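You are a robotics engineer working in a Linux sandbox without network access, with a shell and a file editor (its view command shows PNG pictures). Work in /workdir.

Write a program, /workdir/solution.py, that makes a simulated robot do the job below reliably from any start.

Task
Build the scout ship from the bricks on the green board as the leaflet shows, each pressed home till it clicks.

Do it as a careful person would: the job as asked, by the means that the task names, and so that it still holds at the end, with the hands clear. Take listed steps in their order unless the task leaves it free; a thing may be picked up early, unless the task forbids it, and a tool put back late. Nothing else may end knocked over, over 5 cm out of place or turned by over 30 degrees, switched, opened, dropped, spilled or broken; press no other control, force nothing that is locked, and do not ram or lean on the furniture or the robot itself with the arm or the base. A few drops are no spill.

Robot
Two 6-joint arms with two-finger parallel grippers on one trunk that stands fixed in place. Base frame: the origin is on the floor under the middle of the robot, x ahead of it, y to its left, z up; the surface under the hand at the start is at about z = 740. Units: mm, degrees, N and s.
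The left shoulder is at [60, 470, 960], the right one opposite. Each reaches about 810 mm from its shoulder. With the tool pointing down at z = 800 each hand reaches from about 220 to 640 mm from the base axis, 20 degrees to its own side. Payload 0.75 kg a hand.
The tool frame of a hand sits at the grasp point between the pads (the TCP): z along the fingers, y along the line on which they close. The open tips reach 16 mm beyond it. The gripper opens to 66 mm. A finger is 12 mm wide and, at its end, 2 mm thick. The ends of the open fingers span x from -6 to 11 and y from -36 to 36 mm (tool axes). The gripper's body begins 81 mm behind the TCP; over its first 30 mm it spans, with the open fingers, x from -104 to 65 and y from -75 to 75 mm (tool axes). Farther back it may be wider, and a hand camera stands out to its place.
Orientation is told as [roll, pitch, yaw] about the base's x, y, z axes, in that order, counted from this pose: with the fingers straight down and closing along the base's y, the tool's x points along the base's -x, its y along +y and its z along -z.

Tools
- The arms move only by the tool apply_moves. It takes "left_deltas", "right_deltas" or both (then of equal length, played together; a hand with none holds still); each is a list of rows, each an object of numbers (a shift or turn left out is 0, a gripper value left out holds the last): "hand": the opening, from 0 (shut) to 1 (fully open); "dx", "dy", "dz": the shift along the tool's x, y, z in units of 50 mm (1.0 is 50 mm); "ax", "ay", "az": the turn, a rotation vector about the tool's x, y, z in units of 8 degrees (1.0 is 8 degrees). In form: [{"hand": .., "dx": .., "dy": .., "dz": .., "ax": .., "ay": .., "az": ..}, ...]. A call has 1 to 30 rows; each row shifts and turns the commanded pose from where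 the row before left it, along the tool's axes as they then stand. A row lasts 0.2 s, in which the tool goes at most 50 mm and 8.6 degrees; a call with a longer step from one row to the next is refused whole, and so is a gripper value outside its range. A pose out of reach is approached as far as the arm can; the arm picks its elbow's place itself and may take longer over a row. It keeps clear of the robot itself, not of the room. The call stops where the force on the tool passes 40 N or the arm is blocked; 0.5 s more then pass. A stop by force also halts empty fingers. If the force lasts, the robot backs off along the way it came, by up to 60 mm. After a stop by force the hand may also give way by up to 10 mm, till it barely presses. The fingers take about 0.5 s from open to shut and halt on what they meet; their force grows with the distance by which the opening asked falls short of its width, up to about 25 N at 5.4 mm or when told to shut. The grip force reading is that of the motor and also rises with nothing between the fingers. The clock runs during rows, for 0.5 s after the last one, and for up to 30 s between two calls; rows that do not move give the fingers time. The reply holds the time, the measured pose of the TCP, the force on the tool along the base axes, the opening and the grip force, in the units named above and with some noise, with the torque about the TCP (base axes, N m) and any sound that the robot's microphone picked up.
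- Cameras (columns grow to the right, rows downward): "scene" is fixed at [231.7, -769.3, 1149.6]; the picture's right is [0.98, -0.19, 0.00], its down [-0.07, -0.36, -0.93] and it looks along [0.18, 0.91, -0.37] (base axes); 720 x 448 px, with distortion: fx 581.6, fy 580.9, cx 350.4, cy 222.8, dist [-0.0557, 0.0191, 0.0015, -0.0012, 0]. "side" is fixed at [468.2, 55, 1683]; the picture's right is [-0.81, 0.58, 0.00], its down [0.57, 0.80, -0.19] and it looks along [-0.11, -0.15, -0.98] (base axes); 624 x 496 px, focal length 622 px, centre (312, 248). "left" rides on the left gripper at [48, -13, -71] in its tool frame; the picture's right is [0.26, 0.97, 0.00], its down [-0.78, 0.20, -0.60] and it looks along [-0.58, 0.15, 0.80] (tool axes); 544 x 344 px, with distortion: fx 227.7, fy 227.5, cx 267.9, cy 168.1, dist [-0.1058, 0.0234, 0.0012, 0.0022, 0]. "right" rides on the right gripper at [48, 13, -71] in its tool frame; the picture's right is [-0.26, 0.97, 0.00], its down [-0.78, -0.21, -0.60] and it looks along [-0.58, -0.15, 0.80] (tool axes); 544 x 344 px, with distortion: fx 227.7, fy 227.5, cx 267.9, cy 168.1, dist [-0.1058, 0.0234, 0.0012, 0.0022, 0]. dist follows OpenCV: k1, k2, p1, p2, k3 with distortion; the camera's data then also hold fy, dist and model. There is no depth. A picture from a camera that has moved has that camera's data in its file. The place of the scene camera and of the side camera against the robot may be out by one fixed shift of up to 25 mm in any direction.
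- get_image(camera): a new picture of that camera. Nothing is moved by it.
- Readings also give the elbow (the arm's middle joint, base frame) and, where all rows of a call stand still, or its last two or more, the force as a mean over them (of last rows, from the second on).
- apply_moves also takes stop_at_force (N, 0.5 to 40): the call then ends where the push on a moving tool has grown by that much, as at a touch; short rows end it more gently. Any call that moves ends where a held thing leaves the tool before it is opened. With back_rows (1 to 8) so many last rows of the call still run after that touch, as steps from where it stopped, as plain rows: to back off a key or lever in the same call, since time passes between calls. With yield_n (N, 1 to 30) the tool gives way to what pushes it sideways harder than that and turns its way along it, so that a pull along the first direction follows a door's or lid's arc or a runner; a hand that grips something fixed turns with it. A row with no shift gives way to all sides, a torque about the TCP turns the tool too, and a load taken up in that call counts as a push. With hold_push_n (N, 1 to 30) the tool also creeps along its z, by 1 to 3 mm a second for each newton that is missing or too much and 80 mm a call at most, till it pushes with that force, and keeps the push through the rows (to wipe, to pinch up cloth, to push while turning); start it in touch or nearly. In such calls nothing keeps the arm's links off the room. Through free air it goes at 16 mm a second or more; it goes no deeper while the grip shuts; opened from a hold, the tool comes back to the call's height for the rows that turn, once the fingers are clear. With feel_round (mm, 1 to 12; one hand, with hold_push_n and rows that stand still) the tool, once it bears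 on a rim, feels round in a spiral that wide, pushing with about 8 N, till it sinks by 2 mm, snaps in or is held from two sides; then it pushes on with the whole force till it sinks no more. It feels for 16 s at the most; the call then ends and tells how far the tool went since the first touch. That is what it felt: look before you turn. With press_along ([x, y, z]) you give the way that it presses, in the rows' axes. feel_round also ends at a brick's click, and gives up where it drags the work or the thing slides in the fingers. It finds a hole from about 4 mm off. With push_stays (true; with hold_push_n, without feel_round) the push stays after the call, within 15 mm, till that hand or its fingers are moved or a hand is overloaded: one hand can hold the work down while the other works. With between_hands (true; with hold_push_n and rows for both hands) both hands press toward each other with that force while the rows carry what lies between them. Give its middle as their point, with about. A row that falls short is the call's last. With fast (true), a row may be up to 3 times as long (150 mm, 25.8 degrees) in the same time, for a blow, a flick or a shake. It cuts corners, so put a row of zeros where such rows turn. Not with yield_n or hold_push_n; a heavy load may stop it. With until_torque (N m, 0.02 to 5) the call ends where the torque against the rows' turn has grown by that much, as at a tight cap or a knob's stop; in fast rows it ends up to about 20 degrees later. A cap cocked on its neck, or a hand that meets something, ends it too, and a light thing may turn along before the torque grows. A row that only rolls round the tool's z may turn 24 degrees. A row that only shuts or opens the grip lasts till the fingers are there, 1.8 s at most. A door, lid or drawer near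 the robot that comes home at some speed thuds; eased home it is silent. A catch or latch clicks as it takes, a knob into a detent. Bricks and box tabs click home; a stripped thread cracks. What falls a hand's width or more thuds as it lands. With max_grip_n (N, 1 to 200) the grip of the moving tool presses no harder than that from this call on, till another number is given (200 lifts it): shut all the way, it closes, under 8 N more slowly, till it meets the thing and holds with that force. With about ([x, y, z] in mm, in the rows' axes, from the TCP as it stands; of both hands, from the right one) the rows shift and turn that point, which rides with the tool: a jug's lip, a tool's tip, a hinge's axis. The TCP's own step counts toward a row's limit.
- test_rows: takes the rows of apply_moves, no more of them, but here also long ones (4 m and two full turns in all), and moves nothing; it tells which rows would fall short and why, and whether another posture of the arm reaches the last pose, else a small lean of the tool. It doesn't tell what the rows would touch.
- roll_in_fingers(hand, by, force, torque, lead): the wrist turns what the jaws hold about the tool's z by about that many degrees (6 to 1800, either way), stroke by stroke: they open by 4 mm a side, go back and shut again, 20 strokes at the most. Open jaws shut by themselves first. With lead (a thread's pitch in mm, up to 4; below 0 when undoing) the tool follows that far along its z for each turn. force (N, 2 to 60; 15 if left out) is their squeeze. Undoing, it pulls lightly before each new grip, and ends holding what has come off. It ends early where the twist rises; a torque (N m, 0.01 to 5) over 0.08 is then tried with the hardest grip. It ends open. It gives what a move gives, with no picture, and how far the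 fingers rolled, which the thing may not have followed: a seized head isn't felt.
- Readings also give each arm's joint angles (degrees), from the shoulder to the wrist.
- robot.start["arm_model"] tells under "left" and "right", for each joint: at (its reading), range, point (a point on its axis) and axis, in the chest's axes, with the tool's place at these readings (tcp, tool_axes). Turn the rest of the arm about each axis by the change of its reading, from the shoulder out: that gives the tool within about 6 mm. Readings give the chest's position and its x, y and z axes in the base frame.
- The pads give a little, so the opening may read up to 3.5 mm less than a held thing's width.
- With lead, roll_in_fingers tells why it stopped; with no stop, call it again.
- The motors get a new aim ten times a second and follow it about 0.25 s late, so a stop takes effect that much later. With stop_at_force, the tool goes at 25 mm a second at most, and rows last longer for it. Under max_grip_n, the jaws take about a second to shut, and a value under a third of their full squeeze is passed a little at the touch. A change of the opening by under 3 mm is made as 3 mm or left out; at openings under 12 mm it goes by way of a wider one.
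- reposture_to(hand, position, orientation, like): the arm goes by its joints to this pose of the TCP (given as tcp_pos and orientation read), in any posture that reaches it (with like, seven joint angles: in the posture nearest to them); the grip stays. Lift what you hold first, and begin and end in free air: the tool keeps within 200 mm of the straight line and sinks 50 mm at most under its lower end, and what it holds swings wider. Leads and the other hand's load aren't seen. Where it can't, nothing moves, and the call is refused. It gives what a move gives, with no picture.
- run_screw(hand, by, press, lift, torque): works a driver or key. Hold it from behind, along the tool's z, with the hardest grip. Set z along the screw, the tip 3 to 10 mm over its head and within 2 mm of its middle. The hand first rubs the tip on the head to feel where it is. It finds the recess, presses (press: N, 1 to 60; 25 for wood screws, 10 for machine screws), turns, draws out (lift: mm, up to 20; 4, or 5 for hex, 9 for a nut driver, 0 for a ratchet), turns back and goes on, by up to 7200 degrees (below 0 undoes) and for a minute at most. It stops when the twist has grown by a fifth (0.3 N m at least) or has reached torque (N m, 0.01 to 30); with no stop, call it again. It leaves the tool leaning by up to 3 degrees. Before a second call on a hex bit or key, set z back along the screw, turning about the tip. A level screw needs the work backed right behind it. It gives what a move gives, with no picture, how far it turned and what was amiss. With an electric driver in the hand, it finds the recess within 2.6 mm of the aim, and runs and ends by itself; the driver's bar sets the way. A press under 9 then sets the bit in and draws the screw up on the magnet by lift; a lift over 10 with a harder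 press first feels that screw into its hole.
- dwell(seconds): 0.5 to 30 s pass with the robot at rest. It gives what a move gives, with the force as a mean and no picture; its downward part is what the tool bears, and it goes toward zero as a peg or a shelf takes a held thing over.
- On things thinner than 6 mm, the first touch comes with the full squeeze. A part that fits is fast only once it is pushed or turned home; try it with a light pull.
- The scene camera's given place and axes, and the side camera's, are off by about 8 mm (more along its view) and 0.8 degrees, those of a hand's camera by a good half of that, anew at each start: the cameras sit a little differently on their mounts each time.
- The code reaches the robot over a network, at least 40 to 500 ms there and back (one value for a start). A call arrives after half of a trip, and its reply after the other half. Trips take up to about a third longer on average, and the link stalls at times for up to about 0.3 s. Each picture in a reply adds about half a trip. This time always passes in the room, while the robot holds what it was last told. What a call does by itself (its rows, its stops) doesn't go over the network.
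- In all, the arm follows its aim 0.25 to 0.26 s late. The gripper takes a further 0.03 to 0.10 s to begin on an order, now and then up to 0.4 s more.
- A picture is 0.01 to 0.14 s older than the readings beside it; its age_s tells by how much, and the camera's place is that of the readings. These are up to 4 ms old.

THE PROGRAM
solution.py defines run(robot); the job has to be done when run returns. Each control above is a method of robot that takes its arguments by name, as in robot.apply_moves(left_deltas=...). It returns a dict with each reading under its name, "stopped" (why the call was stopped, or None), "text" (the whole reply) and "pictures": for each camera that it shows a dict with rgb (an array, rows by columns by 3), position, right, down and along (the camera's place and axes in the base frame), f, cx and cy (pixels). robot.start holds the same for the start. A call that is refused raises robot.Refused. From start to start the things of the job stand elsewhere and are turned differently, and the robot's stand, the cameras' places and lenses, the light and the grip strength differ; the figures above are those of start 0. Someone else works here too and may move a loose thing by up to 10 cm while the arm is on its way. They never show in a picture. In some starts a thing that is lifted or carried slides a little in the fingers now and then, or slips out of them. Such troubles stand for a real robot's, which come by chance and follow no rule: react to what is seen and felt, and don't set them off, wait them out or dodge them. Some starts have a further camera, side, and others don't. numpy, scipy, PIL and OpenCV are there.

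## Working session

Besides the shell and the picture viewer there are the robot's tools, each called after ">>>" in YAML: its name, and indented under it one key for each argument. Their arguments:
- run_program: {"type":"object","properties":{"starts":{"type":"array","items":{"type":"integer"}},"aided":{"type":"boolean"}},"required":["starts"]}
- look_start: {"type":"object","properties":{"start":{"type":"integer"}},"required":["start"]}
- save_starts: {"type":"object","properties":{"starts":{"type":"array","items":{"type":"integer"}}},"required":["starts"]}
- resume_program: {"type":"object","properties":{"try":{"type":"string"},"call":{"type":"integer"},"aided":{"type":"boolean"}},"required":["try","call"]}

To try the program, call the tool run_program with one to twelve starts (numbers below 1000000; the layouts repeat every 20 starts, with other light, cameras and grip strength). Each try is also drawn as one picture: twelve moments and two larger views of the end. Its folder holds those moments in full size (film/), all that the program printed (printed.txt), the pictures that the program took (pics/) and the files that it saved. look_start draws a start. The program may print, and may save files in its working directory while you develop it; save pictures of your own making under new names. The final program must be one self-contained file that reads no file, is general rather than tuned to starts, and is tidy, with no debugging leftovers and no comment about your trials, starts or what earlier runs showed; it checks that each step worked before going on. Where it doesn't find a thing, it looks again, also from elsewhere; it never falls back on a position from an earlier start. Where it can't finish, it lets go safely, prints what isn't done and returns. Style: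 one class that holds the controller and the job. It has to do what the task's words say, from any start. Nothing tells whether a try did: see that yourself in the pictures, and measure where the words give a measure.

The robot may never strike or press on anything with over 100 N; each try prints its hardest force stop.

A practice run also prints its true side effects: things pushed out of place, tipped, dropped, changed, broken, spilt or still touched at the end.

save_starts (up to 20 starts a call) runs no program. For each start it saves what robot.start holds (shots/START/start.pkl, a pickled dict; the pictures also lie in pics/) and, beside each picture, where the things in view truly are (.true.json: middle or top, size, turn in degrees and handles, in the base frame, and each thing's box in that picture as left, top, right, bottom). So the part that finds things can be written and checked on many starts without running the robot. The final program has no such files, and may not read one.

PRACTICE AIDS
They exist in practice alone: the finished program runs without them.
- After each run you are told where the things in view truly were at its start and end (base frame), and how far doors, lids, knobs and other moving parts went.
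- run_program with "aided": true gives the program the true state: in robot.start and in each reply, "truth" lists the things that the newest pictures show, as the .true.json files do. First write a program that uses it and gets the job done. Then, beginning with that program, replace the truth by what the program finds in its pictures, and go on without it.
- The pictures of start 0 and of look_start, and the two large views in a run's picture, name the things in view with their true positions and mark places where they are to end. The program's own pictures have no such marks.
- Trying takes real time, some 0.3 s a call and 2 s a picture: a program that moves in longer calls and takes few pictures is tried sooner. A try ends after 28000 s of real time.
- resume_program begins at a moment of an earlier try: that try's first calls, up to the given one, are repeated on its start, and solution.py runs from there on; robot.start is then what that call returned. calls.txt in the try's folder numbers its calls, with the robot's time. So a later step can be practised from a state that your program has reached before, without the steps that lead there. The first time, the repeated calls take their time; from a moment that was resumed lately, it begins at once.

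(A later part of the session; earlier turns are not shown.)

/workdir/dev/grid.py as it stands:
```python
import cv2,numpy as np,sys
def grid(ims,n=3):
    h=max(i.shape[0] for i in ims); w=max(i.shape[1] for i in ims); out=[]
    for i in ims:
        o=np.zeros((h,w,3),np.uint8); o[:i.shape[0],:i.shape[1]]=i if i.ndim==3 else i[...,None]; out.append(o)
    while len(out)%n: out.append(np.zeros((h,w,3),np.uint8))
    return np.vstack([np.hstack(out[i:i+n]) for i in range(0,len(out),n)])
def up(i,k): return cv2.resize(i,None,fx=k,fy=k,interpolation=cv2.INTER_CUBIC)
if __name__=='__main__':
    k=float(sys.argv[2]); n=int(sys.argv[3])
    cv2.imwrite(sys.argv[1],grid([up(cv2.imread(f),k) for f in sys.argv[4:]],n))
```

```bash
cd /workdir && cat src/c_belief.py src/d_bricks.py
```

```text
# ---------------------------------------------------------------- where the hands, the board and the plate are

TABLE_TOP, BOARD_TOP, PLATE_THICKNESS = 740., 748., 3.2
BOARD_HALF, MAT_HALF, PLATE_HALF = np.array([200., 110.]), np.array([194., 103.9]), np.array([40., 32.])
# One Kalman filter holds, for each hand, its joint offsets, a fixed shift, the error of its camera
# mount and a drift that is forgotten as the arm moves; and x, y and heading of the board and the plate.
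PART = {"left": slice(0, 21), "right": slice(21, 42), "board": slice(42, 45), "plate": slice(45, 48)}
DRIFT = np.repeat([.7, .3], 3)
LEVEL = {"board": BOARD_TOP, "plate": BOARD_TOP + PLATE_THICKNESS}


def new_belief():
    hand = np.r_[.7, .7, .7, 2.5, 1.5, 2.5, 3, 3, 3, .4, .4, .4, .3, .3, .3, DRIFT]
    return Record(mean=np.zeros(48), spread=np.diag(np.r_[hand, hand, np.ones(6)] ** 2), mount=dict(MOUNT),
                  known=set(), last={})


def tool_pose(mean, hand, joints):
    """Where the tool truly is when the motors read these angles."""
    errors = mean[PART[hand]]
    pose = forward(hand, joints + errors[:6])
    return frame(turn(errors[18:]) @ pose[:3, :3], pose[:3, 3] + errors[6:9] + errors[15:18])


def joints_for(mean, hand, pose):
    """The motor angles that truly bring the tool to a pose, or None."""
    errors = mean[PART[hand]]
    joints = backward(hand, frame(turn(-errors[18:]) @ pose[:3, :3], pose[:3, 3] - errors[6:9] - errors[15:18]))
    return None if joints is None else joints - errors[:6]


def camera_pose(belief, view, mean=None):
    mean = belief.mean if mean is None else mean
    return tool_pose(mean, view.hand, view.joints) @ belief.mount[view.hand] @ moved(mean[PART[view.hand]][9:15])


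def slab_pose(mean, name):
    x, y, heading = mean[PART[name]]
    return frame(about_z(heading), (x, y, LEVEL[name]))


def set_slab(belief, name, place, spread):
    part = PART[name]
    belief.mean[part] = place
    belief.spread[part, :] = belief.spread[:, part] = 0
    belief.spread[part, part] = np.diag(np.square(spread))
    belief.known.add(name)


def age(belief, view):
    """Lets the belief loosen by how far the hand has gone since its last picture."""
    now = forward(view.hand, view.joints)
    step = step_between(belief.last.get(view.hand, now), now)
    belief.last[view.hand] = now
    keep = np.exp(-(np.linalg.norm(step[:3]) + np.linalg.norm(step[3:]) + 2) / 250)
    drift = np.arange(48)[PART[view.hand]][15:]
    belief.mean[drift] *= keep
    belief.spread[drift, :] *= keep
    belief.spread[:, drift] *= keep
    belief.spread[drift, drift] += (1 - keep ** 2) * DRIFT ** 2
    for name, creep in (("board", [.1, .1, .02]), ("plate", [.2, .2, .2])):
        belief.spread[PART[name], PART[name]] += np.diag(np.square(creep))


def absorb(belief, view, names, reaches):
    """Corrects the belief by the outlines of the named slabs; returns how well each of them fits."""
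    def seen(mean, name):
        return inverse(camera_pose(belief, view, mean)) @ slab_pose(mean, name)

    mean, sureness = belief.mean.copy(), np.linalg.inv(belief.spread)
    lever, fits = {}, {}
    for name in names:
        lever[name] = np.zeros((6, 48))
        for i in np.r_[PART[view.hand], PART[name]]:
            lever[name][:, i] = step_between(seen(mean, name), seen(mean + .01 * np.eye(48)[i], name)) / .01
    for reach in reaches:
        matrix, vector = sureness.copy(), sureness @ (belief.mean - mean)
        for name in names:
            pose = seen(mean, name)
            eye = inverse(pose)[:3, 3]
            if name == "board":
                edges, image = slab_edges(MAT_HALF, (0, 0), eye, 5, 2.), view.green
            else:
                edges, image = slab_edges(PLATE_HALF, (.4, -1.2), eye, 2, 1.), -view.green
            fits[name] = edge_terms(view, image, pose, edges, reach, .07, view.hidden)
            matrix += lever[name].T @ fits[name].matrix @ lever[name]
            vector += lever[name].T @ fits[name].vector
        mean += np.linalg.solve(matrix, vector)
    belief.mean, belief.spread = mean, np.linalg.inv(matrix)
    return fits


def ground_grid(centre, half, cell, level):
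    xs, ys = (np.arange(-h, h + .1, cell) + c for c, h in zip(centre, half))
    return np.stack(np.broadcast_arrays(xs[None, :], ys[:, None], level), -1)


def on_ground(belief, view, image, grid):
    """A picture's map laid out on points of the table, and where the picture shows these."""
    points = carry(inverse(camera_pose(belief, view)), grid)
    pixels = project(view, points)
    shown = (sample(view.hidden, pixels, 1) < .1) & (points[..., 2] > .55 * np.linalg.norm(points, axis=-1))
    return sample(image, pixels) * shown, shown


def best_rectangle(votes, grid, half, band):
    """Score, x, y and heading of the rectangle that holds the most votes and has the fewest around it."""
    cell = grid[0, 1, 0] - grid[0, 0, 0]
    size = cell * np.ceil((np.hypot(*half) + band) / cell)
    patch, found = ground_grid((0, 0), (size, size), cell, 0.), []
    for heading in range(0, 180, 3):
        distance = box_distance(patch @ about_z(heading), half)
        kernel = ((distance < 0) * 2. - (distance < band)).astype(np.float32)
        score = cv2.filter2D(votes.astype(np.float32), -1, kernel, borderType=cv2.BORDER_CONSTANT)
        at = np.unravel_index(score.argmax(), score.shape)
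        found.append((score[at] / (distance < 0).sum(), *grid[at][:2], heading))
    return max(found)


def greenness(view):
    """+1 on the mat, -1 off it."""
    return np.clip((view.green - .15) / .06, -1, 1)


def find_board(belief, views):
    grid = ground_grid((420, 0), (400, 650), 5, BOARD_TOP)
    maps = [on_ground(belief, view, np.maximum(greenness(view), -.7), grid) for view in views]
    votes = sum(m for m, _ in maps) / np.maximum(sum(shown for _, shown in maps), 1)
    score, x, y, heading = best_rectangle(votes, grid, MAT_HALF, 30)
    far_side = about_z(heading)[:2, 1] @ [x, y] > 0
    return score, (x, y, heading if far_side else heading - 180)


def find_plate(belief, views):
    board = slab_pose(belief.mean, "board")
    grid = ground_grid(board[:2, 3], (250, 250), 2.5, LEVEL["plate"])
    maps = []
    for view in views:
        grey = (np.hypot(view.red, view.blue - .02) < .15) & (view.bright > -.8)
        maps.append(on_ground(belief, view, (grey * 2. - 1).astype(np.float32), grid))
    votes = sum(m for m, _ in maps) / np.maximum(sum(shown for _, shown in maps), 1)
    votes[carry(inverse(board), grid)[..., 1] > BOARD_HALF[1]] = 0
    score, *place = best_rectangle(votes, grid, PLATE_HALF, 8)
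    return score, place

# ---------------------------------------------------------------- bricks

HEIGHT, LIP, WALL, STUD_RADIUS, STUD_HEIGHT = 9.6, 1.7, 1.4, 2.4, 1.7
MIDDLE = np.array([0, 0, HEIGHT / 2])
HOLLOW, STUD_TOP, STUD_SIDE = 8, 9, 10


def make_shape(length, sloped=False):
    """A brick two studs wide: its faces, samples on its edges, its studs and the turns that leave it alike."""
    half = np.array([4 * length - .1, 7.9])
    front = [(half[0], LIP), (0, HEIGHT)] if sloped else [(half[0], HEIGHT)]
    profile = np.array([(-half[0], 0), (half[0], 0), *front, (-half[0], HEIGHT)])
    count = len(profile)
    rings = [np.insert(profile, 1, side * half[1], axis=1) for side in (-1, 1)]
    sides = np.roll(rings[0], -1, 0) - rings[0]
    normals = np.vstack([unit(np.cross([0, 1, 0], sides)), [[0, -1, 0], [0, 1, 0]]])
    lines = [(rings[0][i], rings[1][i], (i - 1) % count, i) for i in range(count)]
    lines += [(rings[k][i], rings[k][(i + 1) % count], i, count + k) for k in (0, 1) for i in range(count)]
    samples = []
    for first, last, *faces in lines:
        pieces = int(np.ceil(np.linalg.norm(last - first) / 2))
        samples += [(first + (last - first) * (i + .5) / pieces, (last - first) / pieces, faces) for i in range(pieces)]
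    points, spans, faces = map(np.array, zip(*samples))
    studs = np.array([(x, y) for x in np.arange(4 - 4 * length, 0 if sloped else 4 * length, 8.) for y in (-4, 4)])
    spokes = np.array([about_z(angle)[:, 0] for angle in range(0, 360, 45)] * len(studs))
    rims = np.repeat(np.c_[studs, np.full(len(studs), HEIGHT + STUD_HEIGHT)], 8, 0) + STUD_RADIUS * spokes
    corners = np.vstack(rings)
    rests = [UP, np.array([0., 1., 0.]), np.array([1., 0., 0.])]
    rests += [np.array([0., -1., 0.]), about_y(-140)[:, 2], -UP] if sloped else [-UP]
    return Record(half=half, sloped=sloped, normals=normals, offsets=(corners @ normals.T).max(0), corners=corners,
                  points=points, spans=spans, faces=faces, studs=studs, rims=rims, spokes=spokes,
                  hull=np.vstack([corners, rims]), radius=np.hypot(*half), rests=rests,
                  tubes=np.array([(x, 0) for x in np.arange(8 - 4 * length, 4 * length, 8.)]),
                  alike=[0] if sloped else [0, 90, 180, 270] if length == 2 else [0, 180])


SHAPES = {"2x2": make_shape(2), "2x3": make_shape(3), "2x4": make_shape(4), "slope": make_shape(2, sloped=True)}


def colour_score(view, colour):
    """Above 0 where a pixel has this colour; it is sure from 1 on."""
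    red, blue, bright = view.red, view.blue, view.bright
    margins = {
        "red": lambda: [(red + blue - .25) / .1, (.25 - blue) / .1, (blue + .42) / .1],
        "orange": lambda: [(red - .48) / .07, (-blue - .35) / .1],
        "yellow": lambda: [(-blue - .62) / .1, (.5 - red) / .07],
        "blue": lambda: [(blue - .12) / .1, (.06 - red) / .1],
        "purple": lambda: [(blue - .2) / .1, (red - .12) / .1],
        "white": lambda: [(blue + .16) / .05, (.12 - blue) / .05, (red + .17) / .07, (.14 - red) / .05,
                          (bright - view.on_plate * view.plate_bright) / .15],
        "black": lambda: [(-.7 - bright) / .25, (.35 - np.abs(blue)) / .1, (.35 - red) / .1,
                          np.maximum((.2 - view.green) / .07, (-.95 - bright) / .2)],
        "sheen": lambda: [view.on_mat * 2 - 1, (.13 - view.green) / .05, (.35 - np.abs(blue)) / .1, (.4 - red) / .1,
                          (.15 - bright) / .1],
        "ground": lambda: [np.maximum(np.minimum((view.green - .17) / .05, (.02 - blue) / .07),
                                      np.min([(-blue - .14) / .05, (blue + .62) / .1, (.44 - red) / .07], 0))],
    }
    return np.clip(np.min(margins[colour](), 0), -1, 1)


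def evidence(view, colour):
    """+1 where the picture shows this colour, -1 where it shows the ground, 0 where it can't tell."""
    own = colour_score(view, colour)
    if colour == "black":
        own = np.maximum(own, colour_score(view, "sheen"))
    against = np.maximum(colour_score(view, "ground"), .15)
    return (np.where(own > -1, np.maximum(own, 0) + np.minimum(own, 0) * against, -against)
            * (1 - view.hidden)).astype(np.float32)


def cast(shape, eye, lines):
    """For sight lines from `eye` (brick frame): the face that each meets (-1: none) and where."""
    closing = lines @ shape.normals.T
    closing[np.abs(closing) < 1e-9] = 1e-9
    reach = (shape.offsets - shape.normals @ eye) / closing
    entering = np.where(closing < 0, reach, -np.inf)
    hit = entering.max(1) < np.where(closing > 0, reach, np.inf).min(1)
    return np.where(hit, entering.argmax(1), -1), eye + lines * np.maximum(entering.max(1), 0)[:, None]


def through_studs(shape, eye, lines, radius=STUD_RADIUS):
    """For sight lines: whether each passes through a stud, and whether it enters by the stud's top."""
    rise = np.where(np.abs(lines[:, 2:]) < 1e-6, 1e-6, lines[:, 2:])
    top, foot = ((eye + lines * (level - eye[2]) / rise)[:, None, :2] - shape.studs
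                 for level in (HEIGHT + STUD_HEIGHT, HEIGHT))
    span = foot - top
    share = np.clip(-(top * span).sum(-1) / np.maximum((span * span).sum(-1), 1e-9), 0, 1)
    return ((np.linalg.norm(top + share[..., None] * span, axis=-1) < radius).any(1),
            (np.linalg.norm(top, axis=-1) < radius).any(1) & (eye[2] > HEIGHT))


def brick_edges(shape, eye, creases):
    """Samples on a brick's outline as seen from `eye`, with or without the creases inside it."""
    facing = (shape.normals @ eye > shape.offsets)[shape.faces]
    outline = facing[:, 0] != facing[:, 1]
    keep = (facing.any(1) if creases else outline) & ~through_studs(shape, eye, unit(shape.points - eye))[0]
    lines = unit(shape.rims - eye)
    proud = (cast(shape, eye, lines)[0] < 0) & ~through_studs(shape, eye, lines, STUD_RADIUS - .1)[0] | \
        (cast(shape, eye, lines)[0] < 0) & (shape.spokes @ (MIDDLE - eye) * (eye[2] - HEIGHT) > 0)
    return Record(points=np.vstack([shape.points[keep], shape.rims[proud]]),
                  along=np.vstack([unit(shape.spans[keep]), np.cross(UP, shape.spokes[proud])]),
                  outward=np.vstack([shape.normals[shape.faces[keep]].sum(1), shape.spokes[proud] + UP]),
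                  weight=np.r_[np.where(outline[keep], 1., .3), np.full(proud.sum(), .3)])


def patches(shape, eye, lines):
    """For sight lines: a number for each evenly lit part of the brick that they meet, -1 where they miss it."""
    face, points = cast(shape, eye, lines)
    part = face.copy()
    hollow = (face == 0) & (box_distance(points, shape.half - WALL) < 0)
    tube = np.linalg.norm(points[:, None, :2] - shape.tubes, axis=-1).min(1)
    part[hollow & (np.abs(tube - 2.83) > .45)] = HOLLOW
    studded, on_top = through_studs(shape, eye, lines)
    studded &= (face < 0) | (eye[2] > HEIGHT)
    part[studded] = np.where(on_top[studded], STUD_TOP, STUD_SIDE)
    return part


def make_sighting(view, camera, colour, centre, radius):
    """The part of a picture round a point of the table, made ready for fitting a brick of this colour."""
    point = carry(inverse(camera), centre)
    pixel, size = project(view, point), view.focal[0] * radius / max(point[2], 40)
    low = np.clip(pixel - size, 0, view.rgb.shape[1::-1]).astype(int)
    high = np.clip(pixel + size + 1, 0, view.rgb.shape[1::-1]).astype(int)
    pixels = np.stack(np.meshgrid(*map(np.arange, low, high)), -1).reshape(-1, 2)
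    proof = evidence(view, colour)
    smooth = cv2.GaussianBlur(view.rgb, (0, 0), .5)
    at = pixels[:, 1], pixels[:, 0]
    return Record(view=view, camera=camera, evidence=proof, smooth=smooth, pixels=pixels, votes=proof[at],
                  lines=sight_lines(view, pixels.astype(float)) if len(pixels) else np.zeros((0, 3)),
                  tones=np.log(smooth[at] + 25), free=view.hidden[at] < .5, scale=view.focal[0] / max(point[2], 40))


def blob_pixel(sighting):
    """The middle of the strongest patch of the wanted colour, or None."""
    mask = np.zeros(sighting.evidence.shape, np.uint8)
    mask[sighting.pixels[:, 1], sighting.pixels[:, 0]] = sighting.votes > .3
    count, _, stats, middles = cv2.connectedComponentsWithStats(cv2.morphologyEx(mask, cv2.MORPH_OPEN, np.ones((3, 3))))
    if count < 2 or stats[1:, cv2.CC_STAT_AREA].max() < 40 * sighting.scale ** 2:
        return None
    return middles[1 + stats[1:, cv2.CC_STAT_AREA].argmax()]


def attitudes(shape, flat):
    """Rotations that cover the ways a brick can rest on level ground, or else all the ways it can lean."""
    if flat:
        ups = shape.rests
    else:
        rings = ((18, 8), (36, 12), (54, 16), (72, 16), (108, 16), (126, 16), (144, 12), (162, 8))
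        ups = [about_z(360 * i / count) @ about_y(tilt)[:, 2] for tilt, count in rings
               for i in range(count // len(shape.alike))]
    leans = [Rotation.align_vectors(UP, up)[0].as_matrix() for up in ups]
    return np.array([about_z(heading) @ lean for lean in leans for heading in range(0, 360, 10 if flat else 15)])


def rough_poses(shape, sightings, centre, turns, count):
    """The likeliest unlike poses, out of these rotations, of a brick whose middle lies near `centre`."""
    score, pad = np.zeros(len(turns)), 110
    for sighting in sightings:
        view, to_camera = sighting.view, inverse(sighting.camera)
        middle = carry(to_camera, centre)
        flatten = (project(view, middle + to_camera[:3, :3].T) - project(view, middle)).T @ turns
        pixels, steps = (np.einsum("hij,kj->hki", flatten, v) for v in (shape.points - MIDDLE, shape.spans))
        facing = ((sighting.camera[:3, 3] - centre) @ turns @ shape.normals.T > shape.offsets - shape.normals @ MIDDLE)
        facing = facing[:, shape.faces]
        outline = facing[..., 0] != facing[..., 1]
        normals = steps[..., ::-1] * [1, -1]
        normals *= np.sign((normals * pixels).sum(-1, keepdims=True))
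        area = normals[..., 0] * outline
        swept = (normals * pixels).sum(-1, keepdims=True) * outline[..., None]
        pixels = pixels - (pixels * swept).sum(1, keepdims=True) / swept.sum(1, keepdims=True) / 1.5
        blob = blob_pixel(sighting)
        origin, size = tuple(map(float, project(view, middle) if blob is None else blob)), (2 * pad + 1,) * 2
        summed = cv2.getRectSubPix(sighting.evidence, size, origin).cumsum(1)
        summed -= summed[:, [pad]]
        patch = cv2.getRectSubPix(sighting.smooth, size, origin)
        slopes = np.stack([cv2.Sobel(patch, -1, 1, 0), cv2.Sobel(patch, -1, 0, 1)], -1) / 8
        change = np.array([np.linalg.norm(slopes @ about_z(22.5 * k)[:2, 0], axis=-1) for k in range(8)])
        ridges = np.array([cv2.GaussianBlur(c / (c + 6), (0, 0), 1) for c in change])
        slot = np.round(np.degrees(np.arctan2(normals[..., 1], normals[..., 0])) / 22.5).astype(int) % 8
        length = np.linalg.norm(steps, axis=-1) * np.where(outline, 1, .5) * facing.any(-1)
        x, y = np.moveaxis(np.clip(np.round(pixels).astype(int), 12 - pad, pad - 12) + pad, -1, 0)
        slides = np.round(np.array([-1.6, -.8, 0, .8, 1.6]) * sighting.scale).astype(int)
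        score += np.max([(summed[y + j, x + i] * area + 3 * (ridges[slot, y + j, x + i] - .3) * length).sum(1)
                         for i, j in product(slides, slides)], 0) / sighting.scale ** 2
    poses = []
    for best in np.argsort(-score):
        pose = frame(turns[best], centre - turns[best] @ MIDDLE)
        if all(turn_between(shape, pose, other) > 28 for other in poses):
            poses.append(pose)
        if len(poses) == count:
            break
    return poses


def turn_between(shape, first, second):
    traces = [np.trace((first[:3, :3] @ about_z(angle)).T @ second[:3, :3]) for angle in shape.alike]
    return np.degrees(np.arccos(np.clip((max(traces) - 1) / 2, -1, 1)))


def brick_terms(shape, sighting, seen, reach):
    """Edge terms of a brick: from afar by its colour's outline, from near by all its edges."""
    close = reach <= 2
    edges = brick_edges(shape, inverse(seen)[:3, 3], close)
    image, least = (sighting.smooth, 9) if close else (sighting.evidence, .3)
    return edge_terms(sighting.view, image, seen, edges, reach, least, sighting.view.hidden)


def refine(shape, sightings, pose, prior=None, reaches=(7, 5, 4, 3, 2, 2, 1.5)):
    """The brick's pose that best fits the pictures, each trusted to a fraction of a mm and the last most.

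    A prior is a pose and a matrix that weighs the step to it.
    """
    for reach in reaches:
        matrix, vector = np.diag(np.repeat([3., 12.], 3) ** -2.), np.zeros(6)
        for sighting in sightings:
            terms = brick_terms(shape, sighting, inverse(sighting.camera) @ pose, reach)
            doubt = np.diag(np.repeat([.05 if sighting is sightings[-1] else .3, .2], 3) ** 2)
            soften = np.linalg.inv(np.eye(6) + terms.matrix @ doubt)
            matrix, vector = matrix + soften @ terms.matrix, vector + soften @ terms.vector
        if prior is not None:
            matrix, vector = matrix + prior[1], vector + prior[1] @ step_between(pose, prior[0])
        pose = pose @ moved(np.linalg.solve(matrix, vector))
    return pose


def likeness(shape, sighting, seen):
    """How well a brick at this pose explains a picture, in square mm of its outline."""
    eye = inverse(seen)[:3, 3]
    part = patches(shape, eye, sighting.lines @ seen[:3, :3])
    score, typical = np.where(part == HOLLOW, np.maximum(sighting.votes, .5), sighting.votes)[part >= 0].sum(), {}
    for number in np.unique(part[(part >= 0) & sighting.free]):
        tones = sighting.tones[(part == number) & sighting.free]
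        typical[number] = np.median(tones, 0)
        uneven = np.square(tones - typical[number]).mean(1)
        score -= .7 * (uneven / (uneven + (.25 if number in (HOLLOW, STUD_SIDE) else .1) ** 2)).sum()
        score -= .15 * len(tones) * (number in (HOLLOW, STUD_SIDE))
    if HOLLOW in typical and 0 in typical:
        score += (part == HOLLOW).sum() * np.clip((typical[0].max() - typical[HOLLOW].max() - .25) / .3, -.8, .2)
    edges = brick_edges(shape, eye, True)
    pixels, normals = edge_pixels(sighting.view, seen, edges)
    offsets, strength = strongest_step(sighting.smooth, pixels, normals, 1.5)
    support = strength / (strength + 12) * np.exp(-offsets ** 2) - .3
    support *= edges.weight * (sample(sighting.view.hidden, pixels[None], 1)[0] < .5)
    return score / sighting.scale ** 2 + 3 * support.sum()


def resting(shape, pose, level):
    """The pose lowered onto level ground, with a weight that leaves it free only to slide and turn there."""
    pose = shifted(z=level - carry(pose, shape.hull)[:, 2].min()) @ pose
    up = np.outer(pose[2, :3], pose[2, :3])
    weight = np.zeros((6, 6))
    weight[:3, :3], weight[3:, 3:] = up / .4 ** 2, (np.eye(3) - up) / .3 ** 2
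    return pose, weight


def fit_brick(shape, sightings, centre, levels, may_lean):
    """Poses that a brick near `centre` may have, flat on one of the levels or leaning, the likeliest first."""
    fits = []
    for flat in (True, False):
        for rough in rough_poses(shape, sightings, centre, attitudes(shape, flat), 8 if flat or may_lean else 3):
            for pose in [rough] if shape.sloped else [rough, rough @ frame(about_x(180), 2 * MIDDLE)]:
                if flat:
                    lowest = carry(pose, shape.hull)[:, 2].min()
                    prior = resting(shape, pose, min(levels, key=lambda level: abs(level - lowest)))
                    pose, cost = refine(shape, sightings, prior[0], prior), 0
                else:
                    pose = refine(shape, sightings, pose)
                    cost = (8 if may_lean else 30) + 6 * max(min(levels) - 1.5 - carry(pose, shape.hull)[:, 2].min(), 0)
                score = np.mean([likeness(shape, s, inverse(s.camera) @ pose) for s in sightings]) - cost
                fits.append(Record(pose=pose, score=score, flat=flat))
    return sorted(fits, key=lambda fit: -fit.score)


def crossing(sightings, level):
    """The point that the colour blobs of the pictures show, near this height; None if there is no blob."""
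    matrix, vector, count = np.diag([1e-6, 1e-6, .02]), np.array([0, 0, .02 * level]), 0
    for sighting in sightings:
        pixel = blob_pixel(sighting)
        if pixel is not None:
            line = sighting.camera[:3, :3] @ sight_lines(sighting.view, pixel)
            across = np.eye(3) - np.outer(line, line)
            matrix, vector, count = matrix + across, vector + across @ sighting.camera[:3, 3], count + 1
    return np.linalg.solve(matrix, vector) if count else None


def colour_blobs(view, colour):
    """Points just above the board where a picture shows a brick-sized patch of this colour."""
    mask = ((colour_score(view, colour) > .3) & (view.hidden < .5)).astype(np.uint8)
    count, _, stats, middles = cv2.connectedComponentsWithStats(cv2.morphologyEx(mask, cv2.MORPH_OPEN, np.ones((3, 3))))
    centres = []
    for (*_, width, height, area), middle in zip(stats[1:], middles[1:]):
        line = sight_lines(view, middle)
        sight = view.pose[:3, :3] @ line
        if sight[2] < -.35:
            distance = (BOARD_TOP + 4 - view.pose[2, 3]) / sight[2]
            size = (distance * line[2] / view.focal[0]) ** 2 * line[2]
            if 70 < area * size < (900 if colour == "white" else 520) and max(width, height) ** 2 < 4 * area:
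                centres.append(view.pose[:3, 3] + distance * sight)
    return centres


def in_plain_view(view, point, within):
    """Whether a brick at this point would show whole in a picture, and near enough."""
    points = carry(inverse(view.pose), point + 12 * np.vstack([np.eye(3), -np.eye(3), np.zeros(3)]))
    return (points[:, 2].min() > .6 * np.linalg.norm(points[-1]) and np.linalg.norm(points[-1]) < within
            and sample(view.hidden, project(view, points)[None], 1).max() < .1)


def squared(pose, closing):
    """A brick's pose in the tool frame once the fingers have centred it and lined up this axis of it."""
    axes = Rotation.align_vectors([0, 1, 0], pose[:3, :3] @ closing)[0].as_matrix() @ pose[:3, :3]
    return frame(axes, carry(pose, MIDDLE) * [1, 0, 1] - axes @ MIDDLE)


def fit_held(shape, sighting, pose):
    """The pose in the tool frame of a brick between the fingers, which may have slid, and its likeness."""
    def fitted(start, looseness):
        to_brick = np.kron(np.eye(2), start[:3, :3].T)
        weight = to_brick @ np.diag(np.array([3, .3, .5 * looseness, 1, 1.5 * looseness, 1]) ** -2.) @ to_brick.T
        found = refine(shape, [sighting], start, (start, weight), (5, 4, 3, 2, 2, 1.5))
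        return found, likeness(shape, sighting, inverse(sighting.camera) @ found)

    best = fitted(pose, 1)
    for x, z, pitch in product((-4, 0, 4), (0, 3), (-12, 0, 12)):
        middle = carry(pose, MIDDLE)
        found, score = fitted(frame(about_y(pitch), middle + [x, 0, z]) @ shifted(*-middle) @ pose, 4)
        if score > best[1] + 12:
            best = found, score - 11
    return best
```

```bash
cd /workdir && cat src/e_room.py; cat dev/log.py dev/x3.py dev/ov.py
```

```text
# ---------------------------------------------------------------- room for the hands

PAD = np.array([4.55, 0, TIP])
BODY = np.array([[x, y, z] for x, half, levels in (
    (-112, 24, (-85, -150)), (-70, 24, (-85,)), (65, 25, (-68, -90)), (28, 75, (-75, -111)), (-28, 75, (-75, -111)),
    (-33, 60, (-40,)), (27, 60, (-40,)), (-45, 45, (-220,)), (45, 45, (-220,)))
    for y in np.linspace(-half, half, 5) for z in levels], float)
LOWEST_ANGLES = np.array([-100., -40, 22, -85, 18, -170])
HIGHEST_ANGLES = np.array([100., 68, 150, 85, 122, 170])
PITCHES = (0, 12, -12, 24, -24, 32, -32, 38, -38, 44, -44, 50, -50)


def hand_points(opening):
    """Points on the hand (tool axes), and the room that each needs beyond what the fingertips need."""
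    corners = np.vstack([finger_points(opening, side, (0, 3, 6, 10, 15, 22, 30, 40)) for side in (-1, 1)])
    points = np.vstack([corners, corners.reshape(-1, 2, 2, 3).mean(1).reshape(-1, 3), BODY])
    return points, np.minimum(.07 * (TIP - points[:, 2]), 7)


def brick_box(shape, pose):
    half = np.r_[shape.half, (HEIGHT + STUD_HEIGHT) / 2]
    return Record(pose=pose @ shifted(z=half[2]), half=half, rounding=0.)


def box_clearance(room, points):
    return np.min([box_distance(carry(inverse(box.pose), points), box.half) - box.rounding for box in room.boxes]
                  + [np.full(points.shape[:-1], np.inf)], 0)


def clearance(room, points):
    """The distance of points from the table, the board, the leaflet behind it, the robot's stand and the boxes."""
    on_board = carry(inverse(room.board), points)
    x, z = points[..., 0], points[..., 2]
    gaps = [z - TABLE_TOP, box_distance(on_board + 4 * UP, np.r_[BOARD_HALF, 4]),
            .85 * (BOARD_HALF[1] + 18 + .6 * (z - TABLE_TOP) - on_board[..., 1]), np.maximum(x - 185, z - 838)]
    return np.minimum(np.min(gaps, 0), box_clearance(room, points))


def hand_clearance(room, poses, opening):
    points, slack = hand_points(opening)
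    return (clearance(room, np.array([carry(pose, points) for pose in poses])) - slack).min()


def strain(joints):
    """0 for an easy posture, more toward the arm's limits, and infinite beyond them."""
    if joints is None or (joints < LOWEST_ANGLES).any() or (joints > HIGHEST_ANGLES).any():
        return np.inf
    return np.square(np.maximum(16 - np.minimum(joints - LOWEST_ANGLES, HIGHEST_ANGLES - joints), 0)).sum() / 8


def in_steps(hand, stops, pace, swing=8.):
    """Joint angles from the first stop on through the others, at most so many mm and degrees of the tool apart."""
    path = []
    for first, last in zip(stops, stops[1:]):
        count, excess = 1, 1.
        while excess >= 1:
            count = int(np.ceil(count * excess))
            leg = np.linspace(first, last, count + 1)
            poses = [forward(hand, joints) for joints in leg]
            steps = np.array([step_between(a, b) for a, b in zip(poses, poses[1:])])
            excess = max(np.linalg.norm(steps[:, :3], axis=1).max() / pace,
                         np.linalg.norm(steps[:, 3:], axis=1).max() / swing) * 1.0001
        path += list(leg[1:])
    return path


def grip_at(point, closing, approach):
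    """The tool's pose that puts the middle between its fingertips on a point."""
    axes = np.c_[np.cross(closing, approach), closing, approach]
    return frame(axes, point - axes @ PAD)


def upright_grips(shape):
    """Ways to hold a brick by its long sides for building, with the fingertips clear of the studs below it."""
    for pitch, side in product((0, 8, -8, 15, -15, 22, -22), (1, -1)):
        point, closing = np.array([.8, 0, 3.7 + 4.9 * abs(np.sin(np.radians(pitch)))]), np.array([0., side, 0.])
        yield Record(pose=grip_at(point, closing, about_y(pitch) @ -UP), closing=closing, width=2 * shape.half[1],
                     cost=abs(pitch))


def any_grips(shape, pose, rolls):
    """Ways to hold a brick that lies anyhow; a roll leans the fingers toward one of the two faces they take."""
    down = -pose[2, :3]
    for axis, side, pitch, roll, depth in product((0, 1), (1, -1), PITCHES, rolls, (1.5, 0, -1.5)):
        closing = np.eye(3)[axis] * side
        if abs(closing @ down) > .6:
            continue
        approach = turn(pitch * closing) @ unit(down - closing * (closing @ down))
        point = MIDDLE
        if shape.sloped:
            point = np.array([0, 0, 2.5] if axis == 0 else [-1.5, 0, 4.2])
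            if axis == 0 and abs(approach[1]) < .55:
                continue
        lean = turn(roll * np.cross(closing, approach))
        yield Record(pose=grip_at(point + depth * approach, lean @ closing, lean @ approach), closing=closing,
                     width=2 * shape.half[axis], cost=.2 * abs(pitch) + 2 * abs(roll) + 3 * (1.5 - depth)
                     + 20 * abs(closing @ down) + 10 * (shape.sloped > axis))


def crowding(gap):
    """The cost of passing things this closely."""
    return 3 * max(3 - gap, 0) ** 2 if gap > .5 else np.inf


def pressing_pose(shape, grip):
    """The tool's pose, in the brick's frame and turned as in this grip, with each fingertip on a row of studs."""
    axes, x = grip[:3, :3], shape.studs[:, 0].mean()
    if abs(axes[2, 0]) < .07:
        return frame(axes, [x, 0, HEIGHT + STUD_HEIGHT] - axes @ PAD)
    low_corner = [-4.8 * np.sign(axes[2, 0]), 0, 0]
    toward = np.sign((axes @ low_corner)[0])
    x = min(shape.studs[:, 0], key=lambda column: abs(column - x - toward))
    return frame(axes, [x + .8 * toward, 0, HEIGHT + STUD_HEIGHT] - axes @ (PAD + low_corner))


def topple(shape, axes):
    """For a brick let go at this attitude, free to roll about y: the angle it falls through, and its lead on
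    the attitude from which it would fall the other way."""
    points = (shape.hull - MIDDLE + np.array([1.3, 0, .5]) * shape.sloped) @ axes.T
    angles = np.radians(np.arange(-120, 121, 2))
    heights = (np.outer(np.sin(angles), points[:, 0]) - np.outer(np.cos(angles), points[:, 2])).max(1)
    way = 1 if heights[61] < heights[59] else -1
    fall = np.argmax(np.diff(heights[60::way]) > 0)
    return 2 * way * fall, 2 * np.argmax(np.diff(heights[60 + way * fall::-way]) < 0) - 2 * fall


def releases(shape, in_hand):
    """Ways to let go of a held brick on level ground at the origin, those that leave it most upright first."""
    points, slack = hand_points(FULL_OPENING / 2)
    options = []
    for pitch in PITCHES:
        tool = frame(about_y(pitch) @ DOWN)
        tool = shifted(*-carry(tool @ in_hand, MIDDLE)) @ tool
        foot = carry(tool @ in_hand, shape.hull)[:, 2].min()
        drop = max(1 + foot - (carry(tool, points)[:, 2] - slack).min(), 0)
        fall, lead = topple(shape, (tool @ in_hand)[:3, :3])
        rest = resting(shape, frame(about_y(fall)) @ tool @ in_hand, 0)[0]
        upright = tilt_of(rest) < 20
        if drop < 4:
            options.append(Record(tool=shifted(z=drop - foot) @ tool, rest=rest, upright=upright, cost=(
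                .2 * abs(pitch) + 4 * drop + .5 * abs(fall) + 2 * max(22 - lead, 0)
                + (not upright) * (60 + tilt_of(rest)))))
    return sorted(options, key=lambda option: option.cost)


def free_spots(room):
    """Places on the mat and on the table before the robot, with the room that a brick would have there."""
    spots = ground_grid((420, 0), (150, 420), 12, BOARD_TOP).reshape(-1, 3)
    on_board = carry(inverse(room.board), spots)
    rim = box_distance(on_board, BOARD_HALF)
    spots[rim > 0, 2] = TABLE_TOP
    gaps = np.min([box_clearance(room, spots + 3 * UP), np.abs(rim) + 10 * (rim < 0),
                   BOARD_HALF[1] - 30 - on_board[:, 1]], 0)
    keep = (gaps > 24) & ((rim < 0) | (np.abs(spots[:, 1]) < 130))
    return spots[keep], gaps[keep]


# ---- development only
import pickle, traceback, time
np.set_printoptions(precision=2,suppress=True,linewidth=200)
_F=open('o.txt','w')
def P(*a): print(*a,file=_F,flush=True)
_PICS=[]
def _wrap(name,after):
    f=getattr(ShipBuilder,name)
    def g(s,*a,**k):
        r=f(s,*a,**k); after(s,r,*a,**k); return r
    setattr(ShipBuilder,name,g)
def _digested(s,r,v):
    v.n=len(_PICS)
    d={k:getattr(v,k) for k in('hand','joints','opening','focal','centre','lens','pose','plate_bright')}; d['rgb']=v.rgb.astype(np.uint8)
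    d.update(t=s.now['t'],mat=s.mat[v.hand],mount=s.mount(v.hand),mean=s.belief.mean.copy(),held=None if s.held is None else(s.held.colour,[k for k in SHAPES if SHAPES[k] is s.held.shape][0],s.held.pose.copy()),built=len(s.built),loose=[(b.colour,b.centre,b.pose) for b in s.loose])
    _PICS.append(v.n); pickle.dump(d,open(f'v{v.n:03d}.pkl','wb'))
    P(f"  view {v.n} t={s.now['t']:.0f}",v.hand[0],{k[0]:(int(t.hits),int(t.free)) for k,t in v.fits.items()},s.belief.mean[42:],len(s.loose))
_wrap('digest',_digested)
def _fitted(s,r,b,vs):
    P('  fit',b.colour,b.centre,None if r is None else(round(r),round(b.score),b.flat,round(tilt_of(b.pose)),round(heading_of(b.pose))))
_wrap('fit',_fitted)
def sound(s): return [l for l in s.now['text'].split('\n') if ':' not in l or l.split(':')[0] not in s.now]
def sound(s): return [l for l in s.now['text'].split('\n') if not l.startswith(('t:','stops so','left_','right_','chest','left joints','right joints'))]
def _T(s): return f"t={s.now['t']:.0f}"
def _tr(s,col):
    return [(t['name'][:18],t['centre'],t.get('yaw'),t.get('tilt')) for t in s.now.get('truth',[]) if t['name'].startswith(col)]
_hear0=ShipBuilder.hear
def _hear(s,r):
    _hear0(s,r); z=sound(s)
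    if z: P('   ',_T(s),z)
ShipBuilder.hear=_hear
def _pre(name,before):
    f=getattr(ShipBuilder,name)
    def g(s,*a,**k):
        before(s,*a,**k); return f(s,*a,**k)
    setattr(ShipBuilder,name,g)
def _adding(s,p): s.part=p; P('=====',p.colour,p.seat[:3,3],_T(s))
_pre('add',_adding)
_pre('take',lambda s,b,g:P('TAKE',_T(s),b.colour,g.hand,'cost',round(g.cost),'open',round(g.opening),'tooltilt',round(180-tilt_of(g.brick_pose@g.pose)),'q',s.reach(g.hand,g.brick_pose@g.pose).round(),'want',step_between(frame(DOWN),inverse(g.pose))))
_wrap('take',lambda s,r,b,g:P('  held',step_between(frame(DOWN),s.held.pose),s.opening(g.hand)))
for _n in('set_down','place','press','let_go','recover','search'): _pre(_n,lambda s,*a,_n=_n:P(_n.upper(),_T(s)))
def _where(s,h):
    if not hasattr(s,'part'): return None
    T=inverse(s.seat(s.part))@s.tool(h)
    o=step_between(np.eye(4),T@s.held.pose) if s.held else carry(T,PAD)-[0,0,11.3]
    return o if np.abs(o[:2]).max()<15 else None
def _sent(s,r,h,*a,**k):
    o=_where(s,h)
    if o is not None and o[2]<20: P('     ',_T(s),o,s.now[h+'_contact_force'],s.opening(h))
_wrap('send',_sent)
def _seen(s,r,h):
    P('      seen',_where(s,h))
_wrap('look_at_ship',_seen)
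_print=print
def print(*a,**k):
    _print(*a,**k)
    if not k: _print('PRINT',*a,file=_F,flush=True)
class _Count:
    def __init__(s,r): s._r=r; s.n=0; s.start=r.start; s.Refused=r.Refused
    def __getattr__(s,k):
        f=getattr(s._r,k)
        def g(**a): s.n+=1; return f(**a)
        return g
class _Pk(pickle.Pickler):
    def persistent_id(s,o): return next((k for k in SHAPES if SHAPES[k] is o),None)
class _Un(pickle.Unpickler):
    def persistent_load(s,k): return SHAPES[k]
def _snap(s,name,*a):
    d={k:v for k,v in vars(s).items() if k not in('robot','now')}
    with open(f's{s.robot.n:04d}.pkl','wb') as f: _Pk(f).dump((d,a))
    P('  SNAP',name,s.robot.n)
for _n in('add','place','press','set_down'): _pre(_n,lambda s,*a,_n=_n:_snap(s,_n,*a))
def restore(robot,run,n):
    s=ShipBuilder(_Count(robot)); d,a=_Un(open(f'/workdir/runs/{run}/s{n:04d}.pkl','rb')).load(); vars(s).update(d); s.robot.n=n
    return s,a
def run(robot):
    try: ShipBuilder(_Count(robot)).build()
    except Exception: P(traceback.format_exc()); print('EXC')
def run(robot):
    s,(part,)=restore(robot,'020_start0',45); _PICS.extend([0]*100)
    try:
        held=s.held; h=held.hand
        above=lambda x,y,z: s.seat(part)@shifted(x,y,z)@inverse(held.pose)
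        s.travel(h,s.reach(h,above(0,0,30))); s.look_at_ship(h)
        for F,start,d in((7,(0,2.5),(0,-1)),(7,(2.5,0),(-1,0)),(12,(0,-2.5),(0,1)),(3,(-2.5,0),(1,0))):
            P('#### F',F,start)
            s.go(h,above(*start,12),5); s.look_at_ship(h); s.settle(h,above(*start,5),.6,6); s.go(h,above(*start,.5),2,False)
            a=s.aim[h]; q0=s.reach(h,above(0,0,0)); dq=s.reach(h,above(*d,0))-q0; b=s.bend_for(h,-F*UP)
            s.send(h,[a+b*.5,a+b,a+b])
            for i in range(1,19):
                s.send(h,[a+b+dq*.6*i]*2)
                if i%3==0: s.look_at_ship(h)
            s.go(h,above(0,0,14),5,False)
    except Exception: P(traceback.format_exc())
"""ov.py run ids... : logged views with the believed held brick (magenta), ship (cyan) and plate studs (yellow)"""
import sys,glob,pickle; sys.path.insert(0,'dev')
from grid import *
for n in sorted(glob.glob('src/*.py')): exec(compile(open(n).read(),n,'exec'))
np.set_printoptions(precision=2,suppress=True,linewidth=220)
def parts(): return [Record(colour=c, shape=SHAPES[k], seat=frame(about_z(h), (x, y, l * HEIGHT))) for c,k,x,y,l,h in STEPS]
def load(run,i):
    d=pickle.load(open(glob.glob(f'runs/{run}')[0]+f'/v{int(i):03d}.pkl','rb')); v=Record(**d); v.rgb=v.rgb.astype(np.float32)
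    balance(v,v.mat); v.hidden=v.fingers=finger_mask(v,v.mount)
    v.on_mat,v.on_plate=np.zeros((2,*v.bright.shape),np.float32)
    paint_slab(v.on_mat,v,inverse(v.pose)@slab_pose(v.mean,'board'),MAT_HALF-1); paint_slab(v.on_plate,v,inverse(v.pose)@slab_pose(v.mean,'plate'),PLATE_HALF+3); v.on_mat*=1-v.on_plate
    return v
BOX=(185,55,355,195)
def canvas(v,k=3,box=BOX): return up(v.rgb.astype(np.uint8)[box[1]:box[3],box[0]:box[2],::-1],k).copy()
def dots(im,v,pts,col,k=3,box=BOX,r=1):
    for p in project(v,pts): cv2.circle(im,tuple(np.round(np.clip((p-box[:2]+.5)*k-.5,-999,9999)).astype(int)),r,col,-1)
def brick(im,v,shape,seen,col,**k):
    e=brick_edges(shape,inverse(seen)[:3,3],True); dots(im,v,carry(seen,np.vstack([e.points,np.c_[shape.studs,np.full(len(shape.studs),11.3)]])),col,**k)
if __name__=='__main__':
    ims=[]
    for i in sys.argv[2:]:
        v=load(sys.argv[1],i); im=canvas(v); C=inverse(v.pose)@slab_pose(v.mean,'plate')
        if v.held: brick(im,v,SHAPES[v.held[1]],inverse(v.mount)@v.held[2],(255,0,255))
        for p in parts()[:v.built]: brick(im,v,p.shape,C@p.seat,(255,255,0))
        dots(im,v,carry(C,np.array([[x,y,1.7] for x in range(-36,37,8) for y in range(-28,29,8)])),(0,255,255))
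        cv2.putText(im,str(i),(4,16),0,.6,(0,255,255),2); ims.append(im)
    cv2.imwrite('view/a.png',grid(ims,3 if len(ims)!=4 else 2))
```

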